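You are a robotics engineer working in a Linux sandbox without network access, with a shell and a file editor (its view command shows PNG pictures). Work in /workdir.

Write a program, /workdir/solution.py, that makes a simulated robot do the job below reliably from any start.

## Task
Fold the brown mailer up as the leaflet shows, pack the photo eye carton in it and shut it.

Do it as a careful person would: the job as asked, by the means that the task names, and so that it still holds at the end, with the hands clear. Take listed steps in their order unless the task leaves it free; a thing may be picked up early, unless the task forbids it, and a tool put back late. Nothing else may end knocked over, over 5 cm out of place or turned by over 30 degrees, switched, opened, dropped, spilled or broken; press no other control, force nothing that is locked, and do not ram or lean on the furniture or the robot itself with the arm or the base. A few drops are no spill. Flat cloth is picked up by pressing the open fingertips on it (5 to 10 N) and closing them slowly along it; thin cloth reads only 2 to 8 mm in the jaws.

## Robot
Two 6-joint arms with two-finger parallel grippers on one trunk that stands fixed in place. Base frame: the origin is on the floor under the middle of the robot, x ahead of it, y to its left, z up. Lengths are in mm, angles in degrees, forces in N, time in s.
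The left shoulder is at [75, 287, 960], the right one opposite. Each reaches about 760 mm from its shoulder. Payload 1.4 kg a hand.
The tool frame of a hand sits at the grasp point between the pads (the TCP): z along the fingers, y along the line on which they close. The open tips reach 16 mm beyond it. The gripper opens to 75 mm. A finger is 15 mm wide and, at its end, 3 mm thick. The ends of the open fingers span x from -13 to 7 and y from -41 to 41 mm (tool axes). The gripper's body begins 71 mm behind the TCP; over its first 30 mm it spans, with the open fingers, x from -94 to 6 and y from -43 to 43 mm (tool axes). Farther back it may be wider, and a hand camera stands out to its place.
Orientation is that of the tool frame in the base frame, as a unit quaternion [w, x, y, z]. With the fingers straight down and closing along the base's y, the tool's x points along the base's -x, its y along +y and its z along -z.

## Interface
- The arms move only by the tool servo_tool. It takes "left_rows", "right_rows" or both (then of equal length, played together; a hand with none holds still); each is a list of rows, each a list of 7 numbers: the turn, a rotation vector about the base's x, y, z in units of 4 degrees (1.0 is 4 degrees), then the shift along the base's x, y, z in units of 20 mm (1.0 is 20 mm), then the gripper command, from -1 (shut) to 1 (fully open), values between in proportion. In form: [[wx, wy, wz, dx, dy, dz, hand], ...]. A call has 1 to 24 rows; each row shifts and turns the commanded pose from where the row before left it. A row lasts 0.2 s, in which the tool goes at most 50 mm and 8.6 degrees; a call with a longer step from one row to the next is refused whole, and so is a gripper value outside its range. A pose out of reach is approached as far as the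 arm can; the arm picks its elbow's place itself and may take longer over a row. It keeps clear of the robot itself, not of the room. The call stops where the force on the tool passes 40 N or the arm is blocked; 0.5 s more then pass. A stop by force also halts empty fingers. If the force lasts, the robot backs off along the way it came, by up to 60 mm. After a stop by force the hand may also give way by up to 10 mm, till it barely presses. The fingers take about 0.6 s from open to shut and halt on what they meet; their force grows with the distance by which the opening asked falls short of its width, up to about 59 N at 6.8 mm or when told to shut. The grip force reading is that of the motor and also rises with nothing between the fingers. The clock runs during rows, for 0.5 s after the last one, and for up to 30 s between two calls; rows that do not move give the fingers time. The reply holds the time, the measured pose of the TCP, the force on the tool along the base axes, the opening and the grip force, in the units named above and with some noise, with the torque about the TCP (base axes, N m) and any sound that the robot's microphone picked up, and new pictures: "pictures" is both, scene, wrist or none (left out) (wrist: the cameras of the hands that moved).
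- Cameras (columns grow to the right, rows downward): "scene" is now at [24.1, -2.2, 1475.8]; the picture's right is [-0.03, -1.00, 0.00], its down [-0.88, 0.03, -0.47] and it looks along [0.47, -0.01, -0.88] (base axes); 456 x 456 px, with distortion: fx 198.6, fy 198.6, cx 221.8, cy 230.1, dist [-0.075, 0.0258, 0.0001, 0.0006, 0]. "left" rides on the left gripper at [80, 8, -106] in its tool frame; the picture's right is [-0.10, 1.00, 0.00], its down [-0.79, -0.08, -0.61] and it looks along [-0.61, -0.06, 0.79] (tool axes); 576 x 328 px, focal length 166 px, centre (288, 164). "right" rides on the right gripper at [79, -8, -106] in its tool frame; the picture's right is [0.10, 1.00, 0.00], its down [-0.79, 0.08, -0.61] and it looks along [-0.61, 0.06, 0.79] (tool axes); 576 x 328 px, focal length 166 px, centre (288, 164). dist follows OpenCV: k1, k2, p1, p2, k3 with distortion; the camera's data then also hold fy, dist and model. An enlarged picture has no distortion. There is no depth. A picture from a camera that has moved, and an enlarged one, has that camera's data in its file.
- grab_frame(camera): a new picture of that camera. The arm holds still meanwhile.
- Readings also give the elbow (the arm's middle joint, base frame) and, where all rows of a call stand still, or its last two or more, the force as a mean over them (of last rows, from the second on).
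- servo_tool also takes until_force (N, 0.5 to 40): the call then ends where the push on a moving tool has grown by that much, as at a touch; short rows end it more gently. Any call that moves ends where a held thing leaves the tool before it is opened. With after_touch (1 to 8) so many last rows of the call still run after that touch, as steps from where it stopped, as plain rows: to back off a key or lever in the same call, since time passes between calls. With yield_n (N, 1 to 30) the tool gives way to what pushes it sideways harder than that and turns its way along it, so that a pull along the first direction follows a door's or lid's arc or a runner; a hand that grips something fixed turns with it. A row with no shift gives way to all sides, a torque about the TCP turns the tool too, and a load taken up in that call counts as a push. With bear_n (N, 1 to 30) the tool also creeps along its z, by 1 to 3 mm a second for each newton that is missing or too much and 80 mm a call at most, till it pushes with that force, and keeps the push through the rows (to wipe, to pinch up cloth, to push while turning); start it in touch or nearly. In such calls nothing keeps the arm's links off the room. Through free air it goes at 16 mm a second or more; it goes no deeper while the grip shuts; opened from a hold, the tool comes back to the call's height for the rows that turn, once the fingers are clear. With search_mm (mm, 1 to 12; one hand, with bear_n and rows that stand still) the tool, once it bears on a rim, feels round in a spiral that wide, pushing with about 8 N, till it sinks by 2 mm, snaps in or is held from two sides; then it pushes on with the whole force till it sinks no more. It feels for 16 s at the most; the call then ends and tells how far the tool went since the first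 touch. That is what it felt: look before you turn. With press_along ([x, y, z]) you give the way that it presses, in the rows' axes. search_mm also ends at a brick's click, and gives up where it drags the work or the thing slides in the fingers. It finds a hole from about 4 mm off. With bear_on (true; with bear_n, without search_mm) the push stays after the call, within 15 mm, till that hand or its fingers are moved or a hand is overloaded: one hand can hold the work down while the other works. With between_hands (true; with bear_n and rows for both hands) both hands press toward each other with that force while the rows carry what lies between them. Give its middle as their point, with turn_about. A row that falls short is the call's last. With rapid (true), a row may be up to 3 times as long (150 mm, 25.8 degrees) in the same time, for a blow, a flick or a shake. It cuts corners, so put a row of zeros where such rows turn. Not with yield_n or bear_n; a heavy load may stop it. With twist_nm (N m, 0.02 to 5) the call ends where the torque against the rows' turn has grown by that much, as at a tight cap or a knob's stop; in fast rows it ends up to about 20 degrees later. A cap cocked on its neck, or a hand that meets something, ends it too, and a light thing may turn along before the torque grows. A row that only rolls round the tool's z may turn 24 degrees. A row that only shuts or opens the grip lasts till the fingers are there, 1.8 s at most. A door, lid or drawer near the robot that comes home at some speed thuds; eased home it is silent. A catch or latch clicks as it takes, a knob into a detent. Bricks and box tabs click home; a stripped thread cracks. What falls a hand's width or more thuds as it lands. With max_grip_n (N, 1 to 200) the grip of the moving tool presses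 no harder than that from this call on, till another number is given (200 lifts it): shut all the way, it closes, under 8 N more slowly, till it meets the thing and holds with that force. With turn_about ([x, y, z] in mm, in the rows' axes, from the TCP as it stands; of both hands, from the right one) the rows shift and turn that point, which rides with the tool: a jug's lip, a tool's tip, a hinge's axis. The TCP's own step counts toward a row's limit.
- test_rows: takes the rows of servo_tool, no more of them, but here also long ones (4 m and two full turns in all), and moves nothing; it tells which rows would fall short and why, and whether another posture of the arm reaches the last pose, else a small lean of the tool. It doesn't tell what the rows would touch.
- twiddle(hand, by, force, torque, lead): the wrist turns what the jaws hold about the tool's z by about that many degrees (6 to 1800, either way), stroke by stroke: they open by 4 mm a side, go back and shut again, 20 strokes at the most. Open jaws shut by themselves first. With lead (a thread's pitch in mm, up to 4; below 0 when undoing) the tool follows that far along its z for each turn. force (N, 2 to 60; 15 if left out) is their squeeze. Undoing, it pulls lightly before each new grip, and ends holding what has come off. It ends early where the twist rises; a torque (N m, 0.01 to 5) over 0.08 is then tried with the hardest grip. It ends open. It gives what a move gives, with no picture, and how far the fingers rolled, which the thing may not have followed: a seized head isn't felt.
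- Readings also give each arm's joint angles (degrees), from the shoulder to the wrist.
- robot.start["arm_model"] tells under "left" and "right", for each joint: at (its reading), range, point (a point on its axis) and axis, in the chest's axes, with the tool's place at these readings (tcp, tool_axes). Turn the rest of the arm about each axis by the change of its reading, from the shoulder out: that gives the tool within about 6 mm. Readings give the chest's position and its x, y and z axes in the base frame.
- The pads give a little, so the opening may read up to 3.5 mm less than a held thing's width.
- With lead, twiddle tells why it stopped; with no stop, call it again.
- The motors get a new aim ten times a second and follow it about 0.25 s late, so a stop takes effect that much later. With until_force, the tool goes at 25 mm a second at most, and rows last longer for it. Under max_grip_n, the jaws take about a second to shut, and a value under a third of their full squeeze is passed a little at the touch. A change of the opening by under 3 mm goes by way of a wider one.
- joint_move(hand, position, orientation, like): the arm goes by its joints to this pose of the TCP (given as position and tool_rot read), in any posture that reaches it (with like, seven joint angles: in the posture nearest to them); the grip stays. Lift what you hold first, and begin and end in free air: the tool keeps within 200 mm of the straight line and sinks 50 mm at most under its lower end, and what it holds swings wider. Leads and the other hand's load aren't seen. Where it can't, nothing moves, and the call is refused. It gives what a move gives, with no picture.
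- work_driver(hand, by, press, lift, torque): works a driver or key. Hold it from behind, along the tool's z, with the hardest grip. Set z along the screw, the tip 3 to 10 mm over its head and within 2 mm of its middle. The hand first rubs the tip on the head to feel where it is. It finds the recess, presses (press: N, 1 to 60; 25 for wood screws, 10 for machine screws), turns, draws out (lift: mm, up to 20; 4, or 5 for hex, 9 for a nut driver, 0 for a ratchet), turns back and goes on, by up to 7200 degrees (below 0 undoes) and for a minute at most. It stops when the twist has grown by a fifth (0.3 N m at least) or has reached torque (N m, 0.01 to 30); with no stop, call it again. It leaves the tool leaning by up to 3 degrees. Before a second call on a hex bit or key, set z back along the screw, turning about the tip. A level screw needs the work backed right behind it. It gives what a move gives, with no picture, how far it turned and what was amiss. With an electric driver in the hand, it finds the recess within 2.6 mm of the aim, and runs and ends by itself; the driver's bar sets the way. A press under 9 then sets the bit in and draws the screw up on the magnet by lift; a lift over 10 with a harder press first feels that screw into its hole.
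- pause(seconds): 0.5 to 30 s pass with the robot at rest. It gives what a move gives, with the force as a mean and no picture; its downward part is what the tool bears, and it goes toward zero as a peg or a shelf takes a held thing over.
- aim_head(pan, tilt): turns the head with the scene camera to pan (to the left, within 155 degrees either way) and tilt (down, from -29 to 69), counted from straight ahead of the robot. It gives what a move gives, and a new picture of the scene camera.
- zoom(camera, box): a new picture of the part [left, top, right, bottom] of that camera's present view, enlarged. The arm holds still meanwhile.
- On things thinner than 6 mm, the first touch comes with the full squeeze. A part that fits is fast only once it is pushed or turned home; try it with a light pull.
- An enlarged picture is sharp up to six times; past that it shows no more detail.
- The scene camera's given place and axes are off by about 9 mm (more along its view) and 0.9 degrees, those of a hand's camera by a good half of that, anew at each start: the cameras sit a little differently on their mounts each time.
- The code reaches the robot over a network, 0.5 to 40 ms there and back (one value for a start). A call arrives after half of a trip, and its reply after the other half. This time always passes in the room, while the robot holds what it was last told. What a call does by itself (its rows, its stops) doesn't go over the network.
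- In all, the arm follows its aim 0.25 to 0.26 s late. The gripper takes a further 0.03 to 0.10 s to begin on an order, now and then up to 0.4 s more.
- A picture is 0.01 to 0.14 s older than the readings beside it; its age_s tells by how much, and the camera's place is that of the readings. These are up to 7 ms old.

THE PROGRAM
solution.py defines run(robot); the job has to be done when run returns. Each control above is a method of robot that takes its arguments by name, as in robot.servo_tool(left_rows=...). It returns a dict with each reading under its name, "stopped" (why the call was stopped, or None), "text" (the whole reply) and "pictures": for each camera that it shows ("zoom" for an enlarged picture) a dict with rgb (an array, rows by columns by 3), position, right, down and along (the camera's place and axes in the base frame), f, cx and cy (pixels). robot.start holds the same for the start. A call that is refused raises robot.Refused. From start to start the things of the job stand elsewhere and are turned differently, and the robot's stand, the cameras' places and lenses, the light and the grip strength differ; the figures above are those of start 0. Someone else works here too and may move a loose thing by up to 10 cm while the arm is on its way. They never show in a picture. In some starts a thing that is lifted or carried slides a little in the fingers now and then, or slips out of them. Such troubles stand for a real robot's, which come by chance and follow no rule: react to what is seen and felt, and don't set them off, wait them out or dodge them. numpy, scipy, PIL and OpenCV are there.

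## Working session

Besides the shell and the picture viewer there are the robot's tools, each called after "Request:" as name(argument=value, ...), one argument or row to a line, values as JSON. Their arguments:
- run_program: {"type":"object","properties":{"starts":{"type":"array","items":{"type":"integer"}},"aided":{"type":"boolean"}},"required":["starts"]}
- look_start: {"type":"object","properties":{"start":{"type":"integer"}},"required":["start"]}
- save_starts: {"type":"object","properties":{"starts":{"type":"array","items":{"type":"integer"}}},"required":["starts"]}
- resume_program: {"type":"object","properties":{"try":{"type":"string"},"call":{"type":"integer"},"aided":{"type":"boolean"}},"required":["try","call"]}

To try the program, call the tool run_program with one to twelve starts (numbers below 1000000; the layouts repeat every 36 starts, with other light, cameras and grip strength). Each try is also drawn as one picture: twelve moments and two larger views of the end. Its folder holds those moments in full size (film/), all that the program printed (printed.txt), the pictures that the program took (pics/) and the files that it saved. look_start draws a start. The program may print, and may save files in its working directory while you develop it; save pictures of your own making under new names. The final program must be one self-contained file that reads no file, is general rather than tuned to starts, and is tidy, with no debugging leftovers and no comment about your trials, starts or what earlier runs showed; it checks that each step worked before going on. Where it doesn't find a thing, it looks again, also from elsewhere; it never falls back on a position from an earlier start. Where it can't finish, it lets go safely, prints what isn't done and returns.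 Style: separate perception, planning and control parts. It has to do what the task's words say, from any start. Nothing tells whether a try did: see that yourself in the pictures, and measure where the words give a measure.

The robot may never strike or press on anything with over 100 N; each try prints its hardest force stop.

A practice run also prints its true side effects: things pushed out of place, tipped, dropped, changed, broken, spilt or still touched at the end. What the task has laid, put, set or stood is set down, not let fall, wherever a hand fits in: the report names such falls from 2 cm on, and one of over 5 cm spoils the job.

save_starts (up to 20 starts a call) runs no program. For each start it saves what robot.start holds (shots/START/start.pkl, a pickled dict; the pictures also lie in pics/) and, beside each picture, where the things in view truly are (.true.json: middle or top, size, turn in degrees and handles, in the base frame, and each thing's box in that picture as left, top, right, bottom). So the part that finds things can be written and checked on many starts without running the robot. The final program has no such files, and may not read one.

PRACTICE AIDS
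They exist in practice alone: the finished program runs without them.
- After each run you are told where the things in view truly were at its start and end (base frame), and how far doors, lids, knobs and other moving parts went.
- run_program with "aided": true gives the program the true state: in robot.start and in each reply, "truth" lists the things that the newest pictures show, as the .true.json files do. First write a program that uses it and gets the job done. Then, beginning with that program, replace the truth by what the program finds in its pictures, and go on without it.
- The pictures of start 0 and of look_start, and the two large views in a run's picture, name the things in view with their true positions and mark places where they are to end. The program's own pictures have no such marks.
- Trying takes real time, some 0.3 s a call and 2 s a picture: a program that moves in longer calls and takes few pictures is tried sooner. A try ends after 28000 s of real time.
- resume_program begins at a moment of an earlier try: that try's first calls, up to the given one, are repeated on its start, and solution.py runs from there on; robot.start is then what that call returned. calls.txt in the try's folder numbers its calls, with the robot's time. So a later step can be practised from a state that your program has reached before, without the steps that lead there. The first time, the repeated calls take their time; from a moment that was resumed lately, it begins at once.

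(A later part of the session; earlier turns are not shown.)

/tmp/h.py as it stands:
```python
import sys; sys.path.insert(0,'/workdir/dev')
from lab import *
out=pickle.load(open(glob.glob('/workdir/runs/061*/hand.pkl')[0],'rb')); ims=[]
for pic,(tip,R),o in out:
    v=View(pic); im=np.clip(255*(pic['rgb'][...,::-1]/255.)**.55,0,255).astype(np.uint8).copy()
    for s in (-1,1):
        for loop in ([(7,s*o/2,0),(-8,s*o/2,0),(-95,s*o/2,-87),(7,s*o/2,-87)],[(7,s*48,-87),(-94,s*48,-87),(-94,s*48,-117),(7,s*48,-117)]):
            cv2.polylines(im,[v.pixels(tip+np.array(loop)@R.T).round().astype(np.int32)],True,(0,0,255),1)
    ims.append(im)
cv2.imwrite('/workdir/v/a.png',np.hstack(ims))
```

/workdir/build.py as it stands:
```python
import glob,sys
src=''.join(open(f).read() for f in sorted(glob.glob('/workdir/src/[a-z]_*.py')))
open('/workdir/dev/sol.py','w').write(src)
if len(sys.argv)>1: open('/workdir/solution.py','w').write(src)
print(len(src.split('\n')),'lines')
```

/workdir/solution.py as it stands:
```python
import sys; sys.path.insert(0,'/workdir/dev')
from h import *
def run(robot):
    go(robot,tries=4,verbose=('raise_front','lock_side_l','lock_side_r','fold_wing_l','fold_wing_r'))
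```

```bash
cd /workdir && cat src/h_job.py
```

```text
# ----------------------------------------------------------------------------------- the job

WORK_AREA = vec(470, 40, TABLE)
GLANCES = (0, 62), (25, 55), (-25, 55)
LOOSE_CREASES = 'back', 'front', 'left outer', 'right outer'


def require(condition, complaint):
    if not condition:
        raise Failure(complaint)


class Job:
    """The steps of the job. Each one checks its result and can be begun anew with parked hands."""

    def __init__(self, robot):
        self.hands = Hands(robot)
        self.eyes = Eyes(robot, self.hands)
        self.mailer = self.carton = self.planner = self.places = None
        self.holder = self.grip = self.leaning_hand = None
        self.retries = self.clicks_before = 0
        self.left_to_do = [
            ('find the mailer and the carton', 'survey'), ('learn where the hands are', 'calibrate'),
            ('make room for the work', 'make_room'), ('crease the front and back walls', 'crease_walls'),
            ('stand the back wall up', 'raise_back'), ('stand the front wall up', 'raise_front'),
            *[(f'{text} on the {hand}', step, hand) for hand in HANDS
              for text, step in (('fold the ears in', 'tuck_ears'), ('lock the side wall', 'lock_side'))],
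            ('pack the carton', 'pack'), *[(f'fold the {hand} wing', 'fold_wing', hand) for hand in HANDS],
            ('fold the flap', 'fold_flap'), ('shut the lid', 'shut_lid')]

    def work(self):
        while self.left_to_do:
            self.attempt(*self.left_to_do[0])
            self.left_to_do.pop(0)

    def attempt(self, text, step, *arguments, tries=4):
        for self.retries in range(tries):
            try:
                if self.retries and self.mailer:
                    self.mailer = self.mailer.bent({wall: min(self.mailer.angle(wall), 90) for wall in WALLS_UP})
                    self.look(doubtful=['front'], search=True)
                return getattr(self, step)(*arguments)
            except Failure as failure:
                print(f'Trouble in the step "{text}": {failure}.')
                self.withdraw()
                if isinstance(failure, TooNear) and self.places:
                    self.planner.stand += 10
                    self.places, _ = self.planner.places(self.mailer.place, self.cartons())
        raise Failure(text)

    def withdraw(self):
        """Let go of everything and park both hands."""
        for hand in sorted(HANDS, key=lambda hand: hand in (self.holder, self.leaning_hand)):
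            for shift in (None, (20, 0, 80), (60, 50 * -SIGN[hand], 40), None):
                try:
                    self.hands.back_off(hand, shift)
                    self.hands.park(hand)
                    break
                except Failure:
                    continue
        self.holder = self.leaning_hand = None

    def play(self, *strokes):
        self.hands.play(placed(chain(*strokes), self.mailer.place))

    def cartons(self):
        """The carton, as long as it lies on the table."""
        return [self.carton] if self.carton else []

    def distance_from(self, stage):
        return np.abs((self.mailer.place.values() - self.places[stage].values()) * vec(1, 1, 3)).max()

    def own_tip(self, hand):
        return self.mailer.place.local(self.hands.tip(hand)) * vec(SIGN[hand], 1, 1)

    # Looking

    def fits(self, expected, doubtful, search):
        """Fits of the mailer's model, ever less trusting: as expected, with loose creases, anywhere near."""
        start, changed = self.mailer.bent(expected), tuple(expected)
        loose = [name for name in NAMES if name.split()[-1] in CREASE_SCAN and name in (*LOOSE_CREASES, *changed, *doubtful)]
        if not search:
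            view = self.eyes.scene(np.vstack([start.points(), self.mailer.points()]), 30)
            yield measure_mailer(view, start, changed, doubtful)
            yield measure_mailer(view, self.mailer, changed, loose)
        wide = self.eyes.scene(start.points(), 140)
        for shape, scanned in ((start, doubtful), (self.mailer, loose)):
            shape = search_mailer(wide, shape, 130, np.arange(-45, 46, 5))
            yield measure_mailer(self.eyes.scene(shape.points(), 30), shape, changed, scanned)

    def look(self, expected=None, doubtful=(), search=False):
        """Measure the mailer anew, starting from the expected angles; doubtful creases are scanned."""
        best, top = None, 0.15
        for mailer, quality in self.fits(expected or {}, doubtful, search):
            if quality > top:
                best, top = mailer, quality + 0.06
            if top > 0.66:
                break
        require(best, 'the mailer does not look as it should')
        self.mailer = best

    def find_blank(self):
        wide = self.eyes.scene(WORK_AREA[None], 520)
        mailer = search_mailer(wide, Mailer(Place(*WORK_AREA[:2], 0), {}), 330, np.arange(-180, 180, 5))
        close = self.eyes.scene(mailer.points(), 45)
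        mailer, _ = fit_mailer(close, mailer, {})
        found = locate_camera(close, mailer.place, vec(12, 12, 12, 0.9, 0.9, 0.9))
        if found:
            self.eyes.learn(found[0])
            self.mailer = mailer
        return found

    def find_carton(self):
        """Find the yellow carton: where it was, then on the whole table, then with the head turned."""
        home = self.hands.reply['head pan, tilt']
        for glance in ('near', 'wide', *GLANCES[1:]):
            if glance in GLANCES:
                self.eyes.aim(*glance)
            near = glance == 'near' and self.carton
            view = self.eyes.scene(self.carton.corners(), 130) if near else self.eyes.scene(WORK_AREA[None], 620)
            carton, miss = find_carton(view, view.yellow, last=self.carton)
            if carton and (not near or miss > 2.5):
                view = self.eyes.scene(carton.corners(), 70)
                carton, miss = find_carton(view, view.yellow, last=self.carton)
            if glance in GLANCES:
                self.eyes.aim(*home)
            if miss < 6:
                self.carton = carton
                return
        raise Failure('the photo eye carton is not to be seen')

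    def survey(self):
        self.hands.park(*HANDS)
        for glance in (None, *GLANCES):
            if glance:
                self.eyes.aim(*glance)
            if self.find_blank():
                break
        require(self.mailer, 'the mailer is not to be seen')
        wide = self.eyes.scene(self.mailer.place.world([(0, 0, 0)]) + vec(110, -60, 0), 470)
        edge, (green, _) = find_edge(wide, self.mailer.place), find_carton(wide, wide.green)
        require(edge, 'the edge of the table is not to be seen')
        self.planner = Planner(self.hands.arms, edge, find_leaflet(wide, self.mailer, edge), [green] if green else [])
        self.find_carton()

    def calibrate(self, chosen=slice(None)):
        """Fit each arm's errors to what its camera sees of the flat blank."""
        for hand, arm in self.hands.arms.items():
            place, sightings = self.mailer.place, []
            for goal in list(self.planner.lookouts(hand, place))[chosen]:
                self.hands.play([stroke(hand, goal, speed=35, spin=7), stroke(hand, goal)])
                view, mount = self.eyes.wrist(hand)
                found = locate_camera(view, place, vec(15, 15, 15, 4, 4, 4))
                if found:
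                    weight = np.linalg.inv(np.linalg.cholesky(found[1] + np.diag(vec(0.5, 0.5, 0.4, 0.09, 0.09, 0.08) ** 2)))
                    sightings.append(Sighting(self.hands.joints(hand), self.hands.lead(hand), mount, view.position,
                                              view.rot, weight))
                    arm.learn(arm.sightings + sightings)
            self.hands.play([stroke(hand, raised(self.hands.goal[hand], 70), speed=35)])
            self.hands.park(hand)
            self.look()
            unmoved = np.abs(self.mailer.place.values() - place.values()).max() < 2.5
            arm.sightings += sightings if unmoved else []
            arm.learn(arm.sightings)
            require(len(arm.sightings) >= 4, 'the hand did not get enough views of the blank')

    # Sliding and holding

    def carton_offset(self):
        """Where the hand's camera sees the carton, from where it is thought to be; None if it is elsewhere."""
        view, _ = self.eyes.wrist('right')
        seen, miss = find_carton(view, view.glaring_yellow, last=self.carton)
        if miss < 15 and abs(wrap(seen.place.yaw - self.carton.place.yaw, 180)) < 14:
            offset = self.carton.place.local(seen.place.origin)
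            if (np.abs(offset) < (26, 13, 1)).all():
                return self.carton.place.rot @ (offset * vec(0.4, 1, 0))
        if miss < 5:
            self.carton = seen
        return None

    def slide_carton(self, target):
        outline = self.carton._replace(place=Place(0, 0, 0)).shell() - TABLE * EZ
        route = self.planner.route(outline, self.carton.place, target, [self.mailer])
        paths = {'right': self.planner.pressing('right', route, (0, 0, self.carton.size[2]), 24, [self.mailer], 5)[0]}
        self.hands.hover(paths, 90, 45)
        if self.carton_offset() is None:
            self.hands.hover(paths, 90)
        else:
            self.hands.drag(paths)
            self.carton = self.carton._replace(place=target)
        self.hands.park('right')
        self.find_carton()

    def make_room(self):
        """Plan the places of the work, and slide the carton aside if it is in their way."""
        for _ in range(3):
            self.places, margin = self.planner.places(self.mailer.place, [self.carton])
            if margin > 0.75:
                return
            places, better = self.planner.places(self.mailer.place, [])
            if better < margin + 0.2:
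                return
            self.slide_carton(self.planner.spare_spot(self.carton, self.mailer, self.planner.workroom(places)))
        self.places, _ = self.planner.places(self.mailer.place, [self.carton])

    def slide_to_edge(self):
        """Slide the blank till its front wall overhangs the table."""
        target = self.places['scoop']
        for slack in (0, 0, 1, 2, 3, 4):
            start = self.mailer.place
            overhang = -self.planner.edge.beyond(start.world((SCOOP_GRIP.x, -109.3, 0)))
            miss = np.abs((start.values() - target.values()) * vec(1, 1, 4)).max()
            if -7 - slack < overhang - OVERHANG < 11 + 2 * slack and miss < 18 + 4 * slack:
                return
            route = self.planner.route(card_points(self.mailer.angles, RIM[::4]), start, target, [self.carton])
            paths = self.planner.drag_blank(route, [self.carton])
            self.hands.hover(paths, 100, 30)
            self.look()
            if np.linalg.norm(self.mailer.place.origin - start.origin) < 12:
                self.hands.drag(paths)
                self.mailer = self.mailer._replace(place=target)
            else:
                self.hands.hover(paths, 100)
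            self.hands.park(*HANDS)
            self.look(search=True)
        raise Failure('the blank does not slide to the edge')

    def check_grip(self):
        """Make sure that the holder still pinches the front wall, and note where."""
        rot, shift = panel_poses(self.mailer.angles)['front']
        x, y, z = (self.own_tip(self.holder) - shift) @ rot
        require(0.8 < self.hands.opening(self.holder) < 5 and abs(z) < 12 and -104 < y < -66,
                'the front wall is not between the fingers')
        self.grip = self.grip._replace(x=x, y=y)

    def let_go(self):
        hand = self.holder or self.leaning_hand
        if hand:
            self.play(leave_front(hand, self.grip, self.mailer.angle('front')) if self.holder else leave_wall(hand))
            self.holder = self.leaning_hand = None
            self.hands.park(hand)

    def pinch_front(self, hand, stage):
        """Get the front wall between the fingers; a flat one is scooped up at the table's edge."""
        self.let_go()
        self.look()
        self.grip, angle = SCOOP_GRIP if stage == 'walls' else HOLD_GRIP[hand], self.mailer.angle('front')
        if angle < 38:
            self.slide_to_edge()
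            if abs(self.mailer.angle('back')) + abs(angle) < 5:
                self.calibrate(slice(1, None, 2))
                self.slide_to_edge()
            self.holder = hand
            self.play(scoop_front())
            self.look({'front': 52})
        else:
            self.holder, end = hand, 90 if angle > 70 else angle
            self.play(take_front(hand, self.grip, angle), [stroke(hand, front_grip(self.grip, end, 6))])
            self.look({'front': end})
        self.check_grip()

    def bring(self, stage, hand):
        """Hold the mailer by its front wall at the place of a stage."""
        if self.holder != hand:
            self.pinch_front(hand, stage)
        start, target = self.mailer.place, self.places[stage]
        if self.distance_from(stage) > (9 if self.retries else 16):
            angle = 55 if self.mailer.angle('front') < 75 else 90
            self.hands.park(OTHER[hand])
            hold = front_grip(self.grip, angle)
            outline = card_points(self.mailer.angles, RIM[::4])
            self.hands.play(carry(hand, hold, self.planner.route(outline, start, target, self.cartons(), hand, hold)))
            self.mailer = self.mailer._replace(place=target)
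            self.look({'front': angle - 1})
            self.check_grip()

    def lean_on(self, hand):
        """Hold the tray by the top of a side wall, anew if the hand has slid off."""
        def steady():
            return self.leaning_hand == hand and abs(self.own_tip(hand)[2] - WALL_HOLD[hand].tip[2]) < 7

        if not steady():
            self.let_go()
            self.hands.park(*HANDS)
            self.look()
            if self.distance_from('lid') > 30 and self.lid_tilt() < 30:
                self.bring('lid', 'left')
                self.let_go()
                self.look()
            self.leaning_hand = hand
            self.play(hold_wall(hand))
            self.hands.wait(1.5)
            self.look()
            require(steady(), 'the hand has missed the side wall')

    # Folding

    def crease_walls(self):
        self.bring('walls', 'right')
        self.play(pitch_floor(self.grip))
        self.look({'front': 70, 'back': 30}, ['back'])
        require(self.mailer.angle('back') > 15, 'the back wall is not creased')
        self.check_grip()

    def raise_back(self):
        self.bring('walls', 'right')
        self.play(push_back_over(self.grip, self.mailer.angle('back')))
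        self.play(crush_back(self.grip, self.own_tip('left')))
        self.look({'front': 92, 'back': 85, 'left back ear': -20, 'right back ear': -20}, ['back'])
        require(self.mailer.angle('back') > 72, 'the back wall does not stand')
        self.check_grip()

    def raise_front(self):
        self.bring('walls', 'right')
        self.play(push_front_over(self.grip))
        self.holder = None
        self.look({'front': 130})
        self.play(crush_front(self.own_tip('right')))
        self.hands.park(*HANDS)
        ears = [f'{hand} front ear' for hand in HANDS]
        self.look({'front': 85, **dict.fromkeys(ears, -12)}, ['front', *ears])
        require(self.mailer.angle('front') > 69, 'the front wall does not stand')

    def tuck_ears(self, hand):
        ears, self.clicks_before = [f'{hand} {wall} ear' for wall in ('front', 'back')], self.hands.clicks
        self.bring(hand, OTHER[hand])
        self.play(fold_ears(hand, self.mailer.angle(ears[0])))
        self.look({ear: 80 for ear in ears}, ['back', *ears])
        require(min(map(self.mailer.angle, ears)) > 55, 'an ear sticks out')
        self.check_grip()

    def clicks(self):
        """How many tabs of the present side wall have been heard to click home."""
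        return self.hands.clicks - self.clicks_before

    def side_stands(self, hand):
        scanned = [f'{hand} outer'] if self.clicks() else [f'{hand} inner', f'{hand} outer']
        self.look({**side_angles(hand, self.clicks() > 0), 'back': 85}, scanned)
        return self.mailer.angle(f'{hand} outer') > 80

    def fold_side(self, hand):
        outer, top, inner = (f'{hand} {name}' for name in ('outer', 'top', 'inner'))
        self.bring(hand, OTHER[hand])
        for _ in range(2):
            if self.mailer.angle(outer) < 14:
                self.play(roll_box(self.holder, self.grip))
                self.look({outer: 20}, [outer])
                self.check_grip()
        require(self.mailer.angle(outer) > 10, 'the side wall is not creased')
        if self.mailer.angle(top) + self.mailer.angle(inner) < 22:
            self.play(raise_side(hand), stand_lid_up(hand), bend_side_in(hand))
        else:
            self.play(regain_side(hand))
        self.play(roll_side_in(hand))
        for _ in range(4):
            if self.clicks() < 2 and self.own_tip(hand)[2] < 40:
                self.play(squeeze_side(hand, self.own_tip(hand)[2]))
                self.play(rub_side_down(hand, self.grip, self.own_tip(hand)[2]))
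        self.play(leave_side(hand, self.own_tip(hand)[2]))

    def lock_side(self, hand):
        if not (self.retries and self.side_stands(hand) and self.clicks()):
            self.clicks_before = self.hands.clicks
            self.fold_side(hand)
        if self.side_stands(hand) and self.clicks() < 2:
            self.play(press_side_top(hand))
            self.side_stands(hand)
        require(self.clicks() and self.mailer.angle(f'{hand} outer') > 80, 'the tabs have not clicked home')
        self.mailer = self.mailer.bent(side_angles(hand))

    # Packing and shutting

    def carton_is_packed(self):
        view = self.eyes.scene(self.mailer.points(), 30)
        carton, miss = find_carton(view, view.yellow, 2 * HALF)
        return carton and miss < 8 and (np.abs(self.mailer.place.local(carton.corners()))[:, :2] < (92, 62)).all()

    def reach_carton(self):
        """Bring the open hand over the carton; gives the goals to grip it, carry it and set it down."""
        for need in (0.25, 0.1, -0.2, -0.6, -1, -1):
            self.find_carton()
            grip, drop, margin = self.planner.transfer(self.carton, self.mailer)
            via, room = self.planner.carrying(grip, drop, self.mailer)
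            if min(margin, room) < need:
                self.slide_carton(self.planner.spare_spot(self.carton, self.mailer, reach=500, clear=60))
                continue
            self.hands.play([stroke('right', raised(grip, 60), speed=30, spin=8, settle=3)])
            offset = self.carton_offset()
            if offset is not None:
                return moved(grip, *offset), via, drop
            self.hands.park('right')
        raise Failure('the hand does not get at the carton')

    def pack(self):
        def held():
            return self.hands.opening('right') > width - 4.5

        if self.holder:
            self.bring('lid', self.holder)
            self.let_go()
        self.hands.park(*HANDS)
        self.look()
        if self.carton_is_packed():
            self.carton = None
            return
        grip, via, drop = self.reach_carton()
        drop, width = to_own(drop, self.mailer.place, 'right'), self.carton.size[1]
        way = way_into_tray(drop)
        try:
            self.hands.play(grip_carton(grip, width, via))
            self.look()
            require(held(), 'the carton is not between the fingers')
            self.play(lower_carton(way, drop, width))
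            require(self.own_tip('right')[2] < drop.tip[2] + 16, 'the carton does not go down into the tray')
        except Failure:
            if held():
                now = self.hands.anchor('right')._replace(force=NO_FORCE)
                self.hands.play(lower_carton([raised(now, TABLE + 85 - now.tip[2]), raised(via, 30)], grip, width))
                self.hands.play(leave_carton(grip))
            raise
        self.play(leave_carton(drop, way[::-1]))
        self.hands.park('right')
        self.look()
        require(self.carton_is_packed(), 'the carton does not lie in the tray')
        self.carton = None

    def lid_angles(self):
        return {name: self.mailer.angle(name) for name in ('back', 'lid')}

    def lid_tilt(self):
        """How far the lid leans forward: 0 when it stands upright, 90 when it is shut."""
        return sum(self.lid_angles().values()) - 90

    def fold_wing(self, hand):
        wing = f'{hand} wing'
        self.lean_on(OTHER[hand])
        self.look(doubtful=[wing])
        for _ in range(4):
            if self.mailer.angle(wing) < 85:
                creased = self.mailer.angle(wing) > 25
                self.play(crush_wing(hand, self.lid_angles(), self.mailer.angle(wing)) if creased
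                          else bend_wing(hand, self.lid_angles()))
                self.hands.park(hand)
                self.look({wing: 92 if creased else 47}, [wing, 'lid'])
                self.lean_on(OTHER[hand])
        require(self.mailer.angle(wing) > 81 - 2 * self.retries, 'the wing sticks out')

    def fold_flap(self):
        self.lean_on('left')
        self.play(bend_flap('right', self.lid_angles(), max(self.mailer.angle('flap'), 0)))
        self.hands.park('right')
        self.look({'flap': 56, 'lid': 3, 'back': 87}, ['lid'])
        require(self.mailer.angle('flap') > 35, 'the flap is not creased')

    def prepare_lid(self):
        """After a failure: see how the lid stands, and fold again what has sprung back."""
        self.look(doubtful=['lid', 'flap', *[f'{hand} wing' for hand in HANDS]])
        if self.lid_tilt() < 30:
            for hand in HANDS:
                if self.mailer.angle(f'{hand} wing') < 85:
                    self.fold_wing(hand)
            self.mailer = self.mailer.bent({'flap': np.clip(self.mailer.angle('flap'), 35, 55)})
            self.fold_flap()

    def shut_lid(self):
        def now():
            return to_own(self.hands.anchor('right'), self.mailer.place, 'right')

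        if self.retries:
            self.prepare_lid()
        self.lean_on('left')
        if self.lid_tilt() < 66:
            self.play(lower_lid('right', self.lid_tilt(), self.mailer.angle('flap')))
            self.play(enter_flap('right', now()))
            across = now()
            self.play(release_flap('right', across), press_lid('right', lid_hold(across)[1]))
        else:
            self.play(reach_lid('right', self.lid_tilt()), press_lid('right'))
        self.hands.park('right')
        self.let_go()
        self.look({'back': 90, 'lid': 90, 'flap': 90}, ['lid'])
        require(self.lid_tilt() > 85, 'the lid does not stay shut')


def run(robot):
    job = Job(robot)
    try:
        job.work()
        print('The mailer is folded, packed and shut.')
    except (Failure, robot.Refused) as trouble:
        job.withdraw()
        print(f'Gave up ({trouble}). Not done:', '; '.join(step[0] for step in job.left_to_do))
```

```bash
cd /workdir && python3 build.py x && python3 -c "import ast;ast.parse(open('solution.py').read())" && grep -n "open(\|import " solution.py | head -20 && cp solution.py fallback_v2.py
```

```text
2365 lines
6:import re
7:from collections import namedtuple
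8:from itertools import chain, product
10:import cv2
11:import numpy as np
12:from scipy import ndimage
13:from scipy.optimize import least_squares
14:from scipy.spatial.distance import cdist
15:from scipy.spatial.transform import Rotation
```

Request:
run_program(
  starts=[18,19,20,21,22,23,24,25],
)

```text
start 18: the program ran to its end; ended at 764 s after 451 calls; force stops 0; side effects: none; picture: runs/134_start18/film.png
truly, at the start (base frame, mm): brown mailer middle [361.0, 130.0, 731.0], turned -81.0 degrees; photo eye carton middle [636.0, -162.0, 743.0], turned 178.0 degrees; brown mailer inside top [365.0, 131.0, 733.0], turned -81.0 degrees; brown mailer left outer wall middle [342.0, 249.0, 731.0], turned to -0.0 degrees (shut 90.0, open 0.0); brown mailer left wall top middle [338.0, 278.0, 731.0], turned to 0.0 degrees (shut 90.0, open 0.0); brown mailer left front ear middle [262.0, 231.0, 731.0], turned to -0.0 degrees (shut 90.0, open 0.0); brown mailer left inner wall middle [333.0, 307.0, 731.0], turned to 0.0 degrees (shut 90.0, open 0.0); brown mailer left back ear middle [424.0, 256.0, 731.0], turned to 0.0 degrees (shut 90.0, open 0.0); brown mailer front wall middle [279.0, 117.0, 731.0], turned to 0.0 degrees (shut 90.0, open 0.0); brown mailer back wall middle [443.0, 143.0, 731.0], turned to -0.0 degrees (shut 90.0, open 0.0); brown mailer left lid wing middle [509.0, 256.0, 731.0], turned to 0.0 degrees (shut 90.0, open 0.0); brown mailer lid middle [523.0, 156.0, 731.0], turned to -0.0 degrees (shut 90.0, open 0.0); brown mailer right outer wall middle [379.0, 12.0, 731.0], turned to -0.0 degrees (shut 90.0, open 0.0); brown mailer right front ear middle [298.0, 4.0, 731.0], turned to -0.0 degrees (shut 90.0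, open 0.0); brown mailer right back ear middle [459.0, 29.0, 731.0], turned to 0.0 degrees (shut 90.0, open 0.0); brown mailer right wall top middle [384.0, -18.0, 731.0], turned to 0.0 degrees (shut 90.0, open 0.0)
truly, at the end (base frame, mm): brown mailer middle [361.0, 66.0, 731.0], turned -90.0 degrees; brown mailer inside top [365.0, 66.0, 733.0], turned -90.0 degrees; brown mailer left wall top middle [360.0, 157.0, 785.0], turned to 89.0 degrees (shut 90.0, open 0.0); brown mailer left front ear middle [328.0, 156.0, 757.0], turned to 89.5 degrees (shut 90.0, open 0.0); brown mailer left outer wall middle [360.0, 160.0, 758.0], turned to 89.5 degrees (shut 90.0, open 0.0); brown mailer left inner wall middle [360.0, 153.0, 759.0], turned to 90.2 degrees (shut 90.0, open 0.0); brown mailer left lid wing middle [360.0, 149.0, 763.0], turned to 89.6 degrees (shut 90.0, open 0.0); brown mailer left back ear middle [391.0, 157.0, 756.0], turned to 89.5 degrees (shut 90.0, open 0.0)
truly, parts that move: brown mailer left outer wall turns from 90 (shut) to 0 (open) degrees: -0 at the start, -0 to 90.5 on the way, 89.5 at the end; brown mailer left wall top turns from 90 (shut) to 0 (open) degrees: 0 at the start, 0 to 98.2 on the way, 89 at the end; brown mailer left front ear turns from 90 (shut) to 0 (open) degrees: -0 at the start, -33 to 157.5 on the way, 89.5 at the end; brown mailer left inner wall turns from 90 (shut) to 0 (open) degrees: 0 at the start, 0 to 108.4 on the way, 90.2 at the end; brown mailer left back ear turns from 90 (shut) to 0 (open) degrees: 0 at the start, -28.7 to 150.3 on the way, 89.5 at the end; brown mailer front wall turns from 90 (shut) to 0 (open) degrees: 0 at the start, -2.9 to 148.8 on the way, 89 at the end; brown mailer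 back wall turns from 90 (shut) to 0 (open) degrees: -0 at the start, -0.1 to 150 on the way, 91.4 at the end; brown mailer left lid wing turns from 90 (shut) to 0 (open) degrees: 0 at the start, 0 to 172 on the way, 89.6 at the end
The mailer is folded, packed and shut.

start 19: the program ran to its end; ended at 836 s after 485 calls; force stops 0; side effects: none; picture: runs/134_start19/film.png
truly, at the start (base frame, mm): brown mailer middle [446.0, -2.0, 731.0], turned -24.0 degrees; photo eye carton middle [643.0, -182.0, 743.0], turned -164.0 degrees; brown mailer inside top [447.0, 2.0, 733.0], turned -24.0 degrees; brown mailer left back ear middle [375.0, 120.0, 731.0], turned to 0.0 degrees (shut 90.0, open 0.0); brown mailer left lid wing middle [421.0, 191.0, 731.0], turned to 0.0 degrees (shut 90.0, open 0.0); brown mailer left outer wall middle [336.0, 48.0, 731.0], turned to -0.0 degrees (shut 90.0, open 0.0); brown mailer left wall top middle [309.0, 60.0, 731.0], turned to 0.0 degrees (shut 90.0, open 0.0); brown mailer left inner wall middle [282.0, 72.0, 731.0], turned to 0.0 degrees (shut 90.0, open 0.0); brown mailer back wall middle [480.0, 74.0, 731.0], turned to -0.0 degrees (shut 90.0, open 0.0); brown mailer lid middle [513.0, 148.0, 731.0], turned to -0.0 degrees (shut 90.0, open 0.0); brown mailer left front ear middle [308.0, -29.0, 731.0], turned to -0.0 degrees (shut 90.0, open 0.0); brown mailer tuck flap middle [545.0, 219.0, 731.0], turned to -0.0 degrees (shut 90.0, open 0.0); brown mailer front wall middle [412.0, -77.0, 731.0], turned to 0.0 degrees (shut 90.0, open 0.0); brown mailer right lid wing middle [606.0, 108.0, 731.0], turned to 0.0 degrees (shut 90.0, open 0.0); brown mailer right back ear middle [584.0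, 26.0, 731.0], turned to 0.0 degrees (shut 90.0, open 0.0); brown mailer right front ear middle [517.0, -123.0, 731.0], turned to -0.0 degrees (shut 90.0, open 0.0)
truly, at the end (base frame, mm): brown mailer middle [387.0, 52.0, 731.0], turned -88.0 degrees; photo eye carton middle [389.0, 36.0, 746.0], turned -89.0 degrees; brown mailer inside top [391.0, 53.0, 733.0], turned -88.0 degrees; brown mailer left wall top middle [385.0, 143.0, 784.0], turned to 93.0 degrees (shut 90.0, open 0.0); brown mailer left front ear middle [351.0, 142.0, 759.0], turned to 89.4 degrees (shut 90.0, open 0.0); brown mailer left outer wall middle [385.0, 146.0, 758.0], turned to 89.5 degrees (shut 90.0, open 0.0); brown mailer left inner wall middle [385.0, 139.0, 758.0], turned to 86.2 degrees (shut 90.0, open 0.0); brown mailer left lid wing middle [385.0, 134.0, 763.0], turned to 92.2 degrees (shut 90.0, open 0.0); brown mailer left back ear middle [416.0, 143.0, 756.0], turned to 89.5 degrees (shut 90.0, open 0.0)
truly, parts that move: brown mailer left back ear turns from 90 (shut) to 0 (open) degrees: 0 at the start, -27.1 to 151.7 on the way, 89.5 at the end; brown mailer left lid wing turns from 90 (shut) to 0 (open) degrees: 0 at the start, 0 to 172 on the way, 92.2 at the end; brown mailer left outer wall turns from 90 (shut) to 0 (open) degrees: -0 at the start, -0 to 90.5 on the way, 89.5 at the end; brown mailer left wall top turns from 90 (shut) to 0 (open) degrees: 0 at the start, 0 to 98.6 on the way, 93 at the end; brown mailer left inner wall turns from 90 (shut) to 0 (open) degrees: 0 at the start, 0 to 111.4 on the way, 86.2 at the end; brown mailer back wall turns from 90 (shut) to 0 (open) degrees: -0 at the start, -0.2 to 149.1 on the way, 91.4 at the end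; brown mailer lid turns from 90 (shut) to 0 (open) degrees: -0 at the start, -44.1 to 91 on the way, 90.9 at the end; brown mailer left front ear turns from 90 (shut) to 0 (open) degrees: -0 at the start, -0 to 157.7 on the way, 89.4 at the end
The mailer is folded, packed and shut.

start 20: the program ran to its end; ended at 951 s after 543 calls; force stops 0; side effects: none; picture: runs/134_start20/film.png
truly, at the start (base frame, mm): brown mailer middle [472.0, 156.0, 731.0], turned -45.0 degrees; photo eye carton middle [687.0, -112.0, 743.0], turned 79.0 degrees; brown mailer inside top [475.0, 159.0, 733.0], turned -45.0 degrees; brown mailer left front ear middle [334.0, 179.0, 731.0], turned to -0.0 degrees (shut 90.0, open 0.0); brown mailer left outer wall middle [388.0, 241.0, 731.0], turned to -0.0 degrees (shut 90.0, open 0.0); brown mailer left wall top middle [367.0, 262.0, 731.0], turned to 0.0 degrees (shut 90.0, open 0.0); brown mailer left inner wall middle [346.0, 283.0, 731.0], turned to 0.0 degrees (shut 90.0, open 0.0); brown mailer front wall middle [414.0, 97.0, 731.0], turned to 0.0 degrees (shut 90.0, open 0.0); brown mailer left back ear middle [449.0, 295.0, 731.0], turned to 0.0 degrees (shut 90.0, open 0.0); brown mailer back wall middle [531.0, 215.0, 731.0], turned to -0.0 degrees (shut 90.0, open 0.0); brown mailer right front ear middle [495.0, 17.0, 731.0], turned to -0.0 degrees (shut 90.0, open 0.0); brown mailer right outer wall middle [557.0, 71.0, 731.0], turned to -0.0 degrees (shut 90.0, open 0.0); brown mailer left lid wing middle [518.0, 345.0, 731.0], turned to 0.0 degrees (shut 90.0, open 0.0); brown mailer right wall top middle [578.0, 50.0, 731.0], turned to 0.0 degrees (shut 90.0, open 0.0); brown mailer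 lid middle [589.0, 272.0, 731.0], turned to -0.0 degrees (shut 90.0, open 0.0); brown mailer right back ear middle [611.0, 132.0, 731.0], turned to 0.0 degrees (shut 90.0, open 0.0)
truly, at the end (base frame, mm): brown mailer middle [357.0, 145.0, 731.0], turned -89.0 degrees; brown mailer inside top [361.0, 145.0, 733.0], turned -89.0 degrees; brown mailer left wall top middle [355.0, 235.0, 784.0], turned to 92.4 degrees (shut 90.0, open 0.0); brown mailer left front ear middle [323.0, 234.0, 757.0], turned to 89.5 degrees (shut 90.0, open 0.0); brown mailer left outer wall middle [355.0, 238.0, 758.0], turned to 89.5 degrees (shut 90.0, open 0.0); brown mailer left inner wall middle [355.0, 231.0, 758.0], turned to 86.8 degrees (shut 90.0, open 0.0); brown mailer left lid wing middle [355.0, 227.0, 763.0], turned to 90.0 degrees (shut 90.0, open 0.0); brown mailer left back ear middle [386.0, 236.0, 756.0], turned to 89.5 degrees (shut 90.0, open 0.0); brown mailer front wall middle [300.0, 144.0, 758.0], turned to 88.3 degrees (shut 90.0, open 0.0); brown mailer tuck flap middle [303.0, 144.0, 757.0], turned to 88.6 degrees (shut 90.0, open 0.0); brown mailer lid middle [357.0, 145.0, 782.0], turned to 90.9 degrees (shut 90.0, open 0.0); brown mailer back wall middle [413.0, 146.0, 758.0], turned to 91.4 degrees (shut 90.0, open 0.0)
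truly, parts that move: brown mailer left front ear turns from 90 (shut) to 0 (open) degrees: -0 at the start, -44.2 to 156.4 on the way, 89.5 at the end; brown mailer left outer wall turns from 90 (shut) to 0 (open) degrees: -0 at the start, -0 to 90.5 on the way, 89.5 at the end; brown mailer left wall top turns from 90 (shut) to 0 (open) degrees: 0 at the start, 0 to 98.6 on the way, 92.4 at the end; brown mailer left inner wall turns from 90 (shut) to 0 (open) degrees: 0 at the start, 0 to 111.4 on the way, 86.8 at the end; brown mailer front wall turns from 90 (shut) to 0 (open) degrees: 0 at the start, -6.5 to 150.5 on the way, 88.3 at the end; brown mailer left back ear turns from 90 (shut) to 0 (open) degrees: 0 at the start, -30.6 to 150.7 on the way, 89.5 at the end; brown mailer back wall turns from 90 (shut) to 0 (open) degrees: -0 at the start, -0.2 to 150.8 on the way, 91.4 at the end; brown mailer right front ear turns from 90 (shut) to 0 (open) degrees: -0 at the start, -44.2 to 161.1 on the way, 89.5 at the end
Trouble in the step "lock the side wall on the right": the tabs have not clicked home.
Trouble in the step "pack the carton": stopped in row 19 (right hand): the arm was blocked; the commanded pose is now the measured one.
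The mailer is folded, packed and shut.

start 21: the program ran to its end; ended at 994 s after 601 calls; force stops 0; side effects: none; picture: runs/134_start21/film.png
truly, at the start (base frame, mm): brown mailer middle [366.0, 77.0, 731.0], turned -30.0 degrees; photo eye carton middle [589.0, -55.0, 743.0], turned 111.0 degrees; brown mailer inside top [368.0, 81.0, 733.0], turned -30.0 degrees; brown mailer left back ear middle [309.0, 206.0, 731.0], turned to 0.0 degrees (shut 90.0, open 0.0); brown mailer left lid wing middle [363.0, 271.0, 731.0], turned to 0.0 degrees (shut 90.0, open 0.0); brown mailer back wall middle [408.0, 149.0, 731.0], turned to -0.0 degrees (shut 90.0, open 0.0); brown mailer left outer wall middle [263.0, 138.0, 731.0], turned to -0.0 degrees (shut 90.0, open 0.0); brown mailer left wall top middle [237.0, 153.0, 731.0], turned to 0.0 degrees (shut 90.0, open 0.0); brown mailer lid middle [449.0, 219.0, 731.0], turned to -0.0 degrees (shut 90.0, open 0.0); brown mailer left inner wall middle [212.0, 168.0, 731.0], turned to 0.0 degrees (shut 90.0, open 0.0); brown mailer tuck flap middle [489.0, 286.0, 731.0], turned to -0.0 degrees (shut 90.0, open 0.0); brown mailer left front ear middle [226.0, 65.0, 731.0], turned to -0.0 degrees (shut 90.0, open 0.0); brown mailer right lid wing middle [537.0, 169.0, 731.0], turned to 0.0 degrees (shut 90.0, open 0.0); brown mailer front wall middle [324.0, 6.0, 731.0], turned to 0.0 degrees (shut 90.0, open 0.0); brown mailer right back ear middle [506.0, 89.0, 731.0], turned to 0.0 degrees (shut 90.0, open 0.0); brown mailer right outer wall middle [470.0, 16.0, 731.0], turned to -0.0 degrees (shut 90.0, open 0.0)
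truly, at the end (base frame, mm): brown mailer middle [407.0, 44.0, 731.0], turned -81.0 degrees; photo eye carton middle [408.0, 25.0, 746.0], turned -81.0 degrees; brown mailer inside top [411.0, 45.0, 733.0], turned -81.0 degrees; brown mailer left wall top middle [393.0, 133.0, 785.0], turned to 83.6 degrees (shut 90.0, open 0.0); brown mailer left lid wing middle [400.0, 127.0, 804.0], turned to 87.5 degrees (shut 90.0, open 0.0); brown mailer left front ear middle [360.0, 128.0, 758.0], turned to 89.5 degrees (shut 90.0, open 0.0); brown mailer left outer wall middle [392.0, 136.0, 758.0], turned to 89.4 degrees (shut 90.0, open 0.0); brown mailer left inner wall middle [393.0, 129.0, 759.0], turned to 95.6 degrees (shut 90.0, open 0.0); brown mailer left back ear middle [427.0, 138.0, 759.0], turned to 89.4 degrees (shut 90.0, open 0.0)
truly, parts that move: brown mailer left back ear turns from 90 (shut) to 0 (open) degrees: 0 at the start, -25 to 148.6 on the way, 89.4 at the end; brown mailer left lid wing turns from 90 (shut) to 0 (open) degrees: 0 at the start, -0.3 to 163.9 on the way, 87.5 at the end; brown mailer back wall turns from 90 (shut) to 0 (open) degrees: -0 at the start, -0.1 to 148.5 on the way, 84 at the end; brown mailer left outer wall turns from 90 (shut) to 0 (open) degrees: -0 at the start, -0 to 90.5 on the way, 89.4 at the end; brown mailer left wall top turns from 90 (shut) to 0 (open) degrees: 0 at the start, 0 to 99.1 on the way, 83.6 at the end; brown mailer lid turns from 90 (shut) to 0 (open) degrees: -0 at the start, -37.1 to 94.7 on the way, 57.9 at the end; brown mailer left inner wall turns from 90 (shut) to 0 (open) degrees: 0 at the start, 0 to 112.2 on the way, 95.6 at the end; brown mailer tuck flap turns from 90 (shut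) to 0 (open) degrees: -0 at the start, -2.1 to 113.1 on the way, 30.6 at the end
Trouble in the step "shut the lid": the lid does not stay shut.
Trouble in the step "shut the lid": the lid does not stay shut.
Trouble in the step "shut the lid": the lid does not stay shut.
Trouble in the step "shut the lid": the lid does not stay shut.
Gave up (shut the lid). Not done: shut the lid

start 22: the program ran to its end; ended at 861 s after 495 calls; force stops 0; side effects: none; picture: runs/134_start22/film.png
truly, at the start (base frame, mm): brown mailer middle [286.0, 167.0, 731.0], turned -14.0 degrees; photo eye carton middle [553.0, -57.0, 743.0], turned 114.0 degrees; brown mailer inside top [287.0, 171.0, 733.0], turned -14.0 degrees; brown mailer back wall middle [306.0, 248.0, 731.0], turned to -0.0 degrees (shut 90.0, open 0.0); brown mailer lid middle [326.0, 327.0, 731.0], turned to -0.0 degrees (shut 90.0, open 0.0); brown mailer left back ear middle [195.0, 274.0, 731.0], turned to 0.0 degrees (shut 90.0, open 0.0); brown mailer left lid wing middle [228.0, 353.0, 731.0], turned to 0.0 degrees (shut 90.0, open 0.0); brown mailer right back ear middle [417.0, 219.0, 731.0], turned to 0.0 degrees (shut 90.0, open 0.0); brown mailer right lid wing middle [425.0, 304.0, 731.0], turned to 0.0 degrees (shut 90.0, open 0.0); brown mailer left outer wall middle [170.0, 196.0, 731.0], turned to -0.0 degrees (shut 90.0, open 0.0); brown mailer tuck flap middle [345.0, 402.0, 731.0], turned to -0.0 degrees (shut 90.0, open 0.0); brown mailer right outer wall middle [403.0, 138.0, 731.0], turned to -0.0 degrees (shut 90.0, open 0.0); brown mailer front wall middle [266.0, 87.0, 731.0], turned to 0.0 degrees (shut 90.0, open 0.0); brown mailer right wall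 top middle [432.0, 131.0, 731.0], turned to 0.0 degrees (shut 90.0, open 0.0); brown mailer left front ear middle [155.0, 116.0, 731.0], turned to -0.0 degrees (shut 90.0, open 0.0); brown mailer right inner wall middle [460.0, 124.0, 731.0], turned to 0.0 degrees (shut 90.0, open 0.0)
truly, at the end (base frame, mm): brown mailer middle [382.0, 49.0, 731.0], turned -89.0 degrees; brown mailer inside top [386.0, 49.0, 733.0], turned -89.0 degrees; brown mailer left wall top middle [380.0, 139.0, 785.0], turned to 84.6 degrees (shut 90.0, open 0.0); brown mailer left front ear middle [345.0, 138.0, 759.0], turned to 89.4 degrees (shut 90.0, open 0.0); brown mailer left outer wall middle [380.0, 142.0, 758.0], turned to 89.5 degrees (shut 90.0, open 0.0); brown mailer left inner wall middle [380.0, 135.0, 759.0], turned to 94.6 degrees (shut 90.0, open 0.0); brown mailer left lid wing middle [380.0, 131.0, 763.0], turned to 89.4 degrees (shut 90.0, open 0.0); leaflet middle [639.0, 469.0, 863.0], turned -59.0 degrees; brown mailer left back ear middle [411.0, 140.0, 756.0], turned to 89.5 degrees (shut 90.0, open 0.0)
truly, parts that move: brown mailer back wall turns from 90 (shut) to 0 (open) degrees: -0 at the start, -0.1 to 150.5 on the way, 91.4 at the end; brown mailer lid turns from 90 (shut) to 0 (open) degrees: -0 at the start, -39 to 91 on the way, 90.9 at the end; brown mailer left back ear turns from 90 (shut) to 0 (open) degrees: 0 at the start, -31.8 to 152.1 on the way, 89.5 at the end; brown mailer left lid wing turns from 90 (shut) to 0 (open) degrees: 0 at the start, 0 to 172 on the way, 89.4 at the end; brown mailer right back ear turns from 90 (shut) to 0 (open) degrees: 0 at the start, -16.8 to 155.4 on the way, 89.5 at the end; brown mailer right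 lid wing turns from 90 (shut) to 0 (open) degrees: 0 at the start, -13.6 to 172 on the way, 93.1 at the end; brown mailer left outer wall turns from 90 (shut) to 0 (open) degrees: -0 at the start, -0 to 90.5 on the way, 89.5 at the end; brown mailer tuck flap turns from 90 (shut) to 0 (open) degrees: -0 at the start, -0 to 114.7 on the way, 88.4 at the end
The mailer is folded, packed and shut.

start 23: the program ran to its end; ended at 851 s after 484 calls; force stops 0; side effects: none; picture: runs/134_start23/film.png
truly, at the start (base frame, mm): brown mailer middle [357.0, 146.0, 731.0], turned -57.0 degrees; photo eye carton middle [488.0, -100.0, 743.0], turned -155.0 degrees; brown mailer inside top [360.0, 148.0, 733.0], turned -57.0 degrees; brown mailer left outer wall middle [292.0, 247.0, 731.0], turned to -0.0 degrees (shut 90.0, open 0.0); brown mailer left wall top middle [276.0, 272.0, 731.0], turned to 0.0 degrees (shut 90.0, open 0.0); brown mailer left inner wall middle [260.0, 297.0, 731.0], turned to 0.0 degrees (shut 90.0, open 0.0); brown mailer left back ear middle [364.0, 287.0, 731.0], turned to 0.0 degrees (shut 90.0, open 0.0); brown mailer left front ear middle [226.0, 199.0, 731.0], turned to -0.0 degrees (shut 90.0, open 0.0); brown mailer back wall middle [427.0, 191.0, 731.0], turned to -0.0 degrees (shut 90.0, open 0.0); brown mailer left lid wing middle [442.0, 321.0, 731.0], turned to 0.0 degrees (shut 90.0, open 0.0); brown mailer front wall middle [287.0, 102.0, 731.0], turned to 0.0 degrees (shut 90.0, open 0.0); brown mailer lid middle [495.0, 235.0, 731.0], turned to -0.0 degrees (shut 90.0, open 0.0); brown mailer right outer wall middle [421.0, 45.0, 731.0], turned to -0.0 degrees (shut 90.0, open 0.0); brown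 mailer right back ear middle [487.0, 94.0, 731.0], turned to 0.0 degrees (shut 90.0, open 0.0); brown mailer right front ear middle [350.0, 6.0, 731.0], turned to -0.0 degrees (shut 90.0, open 0.0); brown mailer tuck flap middle [561.0, 277.0, 731.0], turned to -0.0 degrees (shut 90.0, open 0.0)
truly, at the end (base frame, mm): brown mailer middle [397.0, 45.0, 731.0], turned -90.0 degrees; brown mailer inside top [401.0, 45.0, 733.0], turned -90.0 degrees; brown mailer left front ear middle [363.0, 135.0, 759.0], turned to 89.4 degrees (shut 90.0, open 0.0); brown mailer left wall top middle [397.0, 135.0, 785.0], turned to 83.4 degrees (shut 90.0, open 0.0); brown mailer left outer wall middle [397.0, 138.0, 758.0], turned to 89.5 degrees (shut 90.0, open 0.0); brown mailer left inner wall middle [397.0, 131.0, 759.0], turned to 95.8 degrees (shut 90.0, open 0.0); brown mailer left lid wing middle [397.0, 127.0, 763.0], turned to 90.6 degrees (shut 90.0, open 0.0); brown mailer left back ear middle [428.0, 135.0, 756.0], turned to 89.5 degrees (shut 90.0, open 0.0)
truly, parts that move: brown mailer left outer wall turns from 90 (shut) to 0 (open) degrees: -0 at the start, -0 to 90.5 on the way, 89.5 at the end; brown mailer left wall top turns from 90 (shut) to 0 (open) degrees: 0 at the start, 0 to 98.2 on the way, 83.4 at the end; brown mailer left inner wall turns from 90 (shut) to 0 (open) degrees: 0 at the start, 0 to 109.2 on the way, 95.8 at the end; brown mailer left back ear turns from 90 (shut) to 0 (open) degrees: 0 at the start, -28.1 to 151.6 on the way, 89.5 at the end; brown mailer left front ear turns from 90 (shut) to 0 (open) degrees: -0 at the start, -20.3 to 154.3 on the way, 89.4 at the end; brown mailer back wall turns from 90 (shut) to 0 (open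) degrees: -0 at the start, -0.2 to 150 on the way, 91.4 at the end; brown mailer left lid wing turns from 90 (shut) to 0 (open) degrees: 0 at the start, -0.4 to 172 on the way, 90.6 at the end; brown mailer front wall turns from 90 (shut) to 0 (open) degrees: 0 at the start, -3.8 to 143.8 on the way, 84.7 at the end
The mailer is folded, packed and shut.

start 24: the program ran to its end; ended at 947 s after 552 calls; force stops 0; side effects: none; picture: runs/134_start24/film.png
truly, at the start (base frame, mm): brown mailer middle [268.0, 78.0, 731.0], turned -73.0 degrees; photo eye carton middle [415.0, -144.0, 743.0], turned -57.0 degrees; brown mailer inside top [271.0, 79.0, 733.0], turned -73.0 degrees; brown mailer right inner wall middle [319.0, -94.0, 731.0], turned to 0.0 degrees (shut 90.0, open 0.0); brown mailer right wall top middle [311.0, -66.0, 731.0], turned to 0.0 degrees (shut 90.0, open 0.0); brown mailer back wall middle [347.0, 102.0, 731.0], turned to -0.0 degrees (shut 90.0, open 0.0); brown mailer right outer wall middle [302.0, -37.0, 731.0], turned to -0.0 degrees (shut 90.0, open 0.0); brown mailer left lid wing middle [397.0, 223.0, 731.0], turned to 0.0 degrees (shut 90.0, open 0.0); brown mailer lid middle [425.0, 125.0, 731.0], turned to -0.0 degrees (shut 90.0, open 0.0); brown mailer left back ear middle [313.0, 211.0, 731.0], turned to 0.0 degrees (shut 90.0, open 0.0); brown mailer right front ear middle [222.0, -55.0, 731.0], turned to -0.0 degrees (shut 90.0, open 0.0); brown mailer right back ear middle [379.0, -8.0, 731.0], turned to 0.0 degrees (shut 90.0, open 0.0); brown mailer left outer wall middle [233.0, 193.0, 731.0], turned to -0.0 degrees (shut 90.0, open 0.0); brown mailer tuck flap middle [499.0, 148.0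, 731.0], turned to -0.0 degrees (shut 90.0, open 0.0); brown mailer left wall top middle [224.0, 222.0, 731.0], turned to 0.0 degrees (shut 90.0, open 0.0); brown mailer right lid wing middle [455.0, 29.0, 731.0], turned to 0.0 degrees (shut 90.0, open 0.0)
truly, at the end (base frame, mm): brown mailer middle [392.0, 52.0, 731.0], turned -88.0 degrees; brown mailer inside top [396.0, 52.0, 733.0], turned -88.0 degrees; brown mailer left wall top middle [389.0, 142.0, 785.0], turned to 82.9 degrees (shut 90.0, open 0.0); brown mailer left front ear middle [356.0, 141.0, 758.0], turned to 89.5 degrees (shut 90.0, open 0.0); leaflet middle [621.0, 397.0, 863.0], turned -37.0 degrees; brown mailer left outer wall middle [389.0, 146.0, 758.0], turned to 89.5 degrees (shut 90.0, open 0.0); brown mailer left inner wall middle [389.0, 139.0, 759.0], turned to 96.3 degrees (shut 90.0, open 0.0); brown mailer left lid wing middle [390.0, 131.0, 763.0], turned to 99.5 degrees (shut 90.0, open 0.0); brown mailer left back ear middle [420.0, 143.0, 756.0], turned to 89.5 degrees (shut 90.0, open 0.0)
truly, parts that move: brown mailer right inner wall turns from 90 (shut) to 0 (open) degrees: 0 at the start, -0.5 to 111.1 on the way, 90 at the end; brown mailer right wall top turns from 90 (shut) to 0 (open) degrees: 0 at the start, -0.9 to 99.2 on the way, 89.2 at the end; brown mailer back wall turns from 90 (shut) to 0 (open) degrees: -0 at the start, -0.1 to 148.1 on the way, 91.4 at the end; brown mailer right outer wall turns from 90 (shut) to 0 (open) degrees: -0 at the start, -0 to 90.5 on the way, 89.5 at the end; brown mailer left lid wing turns from 90 (shut) to 0 (open) degrees: 0 at the start, 0 to 172 on the way, 99.5 at the end; brown mailer lid turns from 90 (shut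) to 0 (open) degrees: -0 at the start, -41.6 to 91 on the way, 90.9 at the end; brown mailer left back ear turns from 90 (shut) to 0 (open) degrees: 0 at the start, -23.6 to 148.4 on the way, 89.5 at the end; brown mailer right front ear turns from 90 (shut) to 0 (open) degrees: -0 at the start, -13.9 to 159.9 on the way, 89.5 at the end
Trouble in the step "crease the front and back walls": an arm came too near to the robot.
The mailer is folded, packed and shut.

start 25: the program ran to its end; ended at 851 s after 479 calls; force stops 0; side effects: none; picture: runs/134_start25/film.png
truly, at the start (base frame, mm): brown mailer middle [313.0, 104.0, 731.0], turned -40.0 degrees; photo eye carton middle [480.0, -133.0, 743.0], turned -81.0 degrees; brown mailer inside top [316.0, 107.0, 733.0], turned -40.0 degrees; brown mailer left back ear middle [278.0, 240.0, 731.0], turned to 0.0 degrees (shut 90.0, open 0.0); brown mailer left outer wall middle [221.0, 181.0, 731.0], turned to -0.0 degrees (shut 90.0, open 0.0); brown mailer left wall top middle [199.0, 201.0, 731.0], turned to 0.0 degrees (shut 90.0, open 0.0); brown mailer back wall middle [367.0, 167.0, 731.0], turned to -0.0 degrees (shut 90.0, open 0.0); brown mailer left inner wall middle [176.0, 220.0, 731.0], turned to 0.0 degrees (shut 90.0, open 0.0); brown mailer left lid wing middle [343.0, 295.0, 731.0], turned to 0.0 degrees (shut 90.0, open 0.0); brown mailer left front ear middle [173.0, 115.0, 731.0], turned to -0.0 degrees (shut 90.0, open 0.0); brown mailer front wall middle [259.0, 40.0, 731.0], turned to 0.0 degrees (shut 90.0, open 0.0); brown mailer lid middle [419.0, 229.0, 731.0], turned to -0.0 degrees (shut 90.0, open 0.0); brown mailer right back ear middle [453.0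, 92.0, 731.0], turned to 0.0 degrees (shut 90.0, open 0.0); brown mailer right outer wall middle [404.0, 26.0, 731.0], turned to -0.0 degrees (shut 90.0, open 0.0); brown mailer tuck flap middle [470.0, 288.0, 731.0], turned to -0.0 degrees (shut 90.0, open 0.0); brown mailer right lid wing middle [497.0, 164.0, 731.0], turned to 0.0 degrees (shut 90.0, open 0.0)
truly, at the end (base frame, mm): brown mailer middle [393.0, 50.0, 731.0], turned -91.0 degrees; brown mailer inside top [397.0, 50.0, 733.0], turned -91.0 degrees; brown mailer left front ear middle [360.0, 140.0, 759.0], turned to 89.4 degrees (shut 90.0, open 0.0); brown mailer left wall top middle [394.0, 140.0, 785.0], turned to 83.3 degrees (shut 90.0, open 0.0); brown mailer left outer wall middle [394.0, 143.0, 758.0], turned to 89.5 degrees (shut 90.0, open 0.0); brown mailer left inner wall middle [394.0, 136.0, 759.0], turned to 95.8 degrees (shut 90.0, open 0.0); brown mailer left lid wing middle [394.0, 132.0, 763.0], turned to 90.0 degrees (shut 90.0, open 0.0); brown mailer left back ear middle [425.0, 140.0, 756.0], turned to 89.5 degrees (shut 90.0, open 0.0)
truly, parts that move: brown mailer left back ear turns from 90 (shut) to 0 (open) degrees: 0 at the start, -24.7 to 149 on the way, 89.5 at the end; brown mailer left outer wall turns from 90 (shut) to 0 (open) degrees: -0 at the start, -0 to 90.5 on the way, 89.5 at the end; brown mailer left wall top turns from 90 (shut) to 0 (open) degrees: 0 at the start, 0 to 98.7 on the way, 83.3 at the end; brown mailer back wall turns from 90 (shut) to 0 (open) degrees: -0 at the start, -0.1 to 148.4 on the way, 91.4 at the end; brown mailer left inner wall turns from 90 (shut) to 0 (open) degrees: 0 at the start, 0 to 108.8 on the way, 95.8 at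 the end; brown mailer left lid wing turns from 90 (shut) to 0 (open) degrees: 0 at the start, 0 to 172 on the way, 90 at the end; brown mailer left front ear turns from 90 (shut) to 0 (open) degrees: -0 at the start, -5.6 to 152.6 on the way, 89.4 at the end; brown mailer front wall turns from 90 (shut) to 0 (open) degrees: 0 at the start, -2.4 to 137.4 on the way, 85.1 at the end
The mailer is folded, packed and shut.
```

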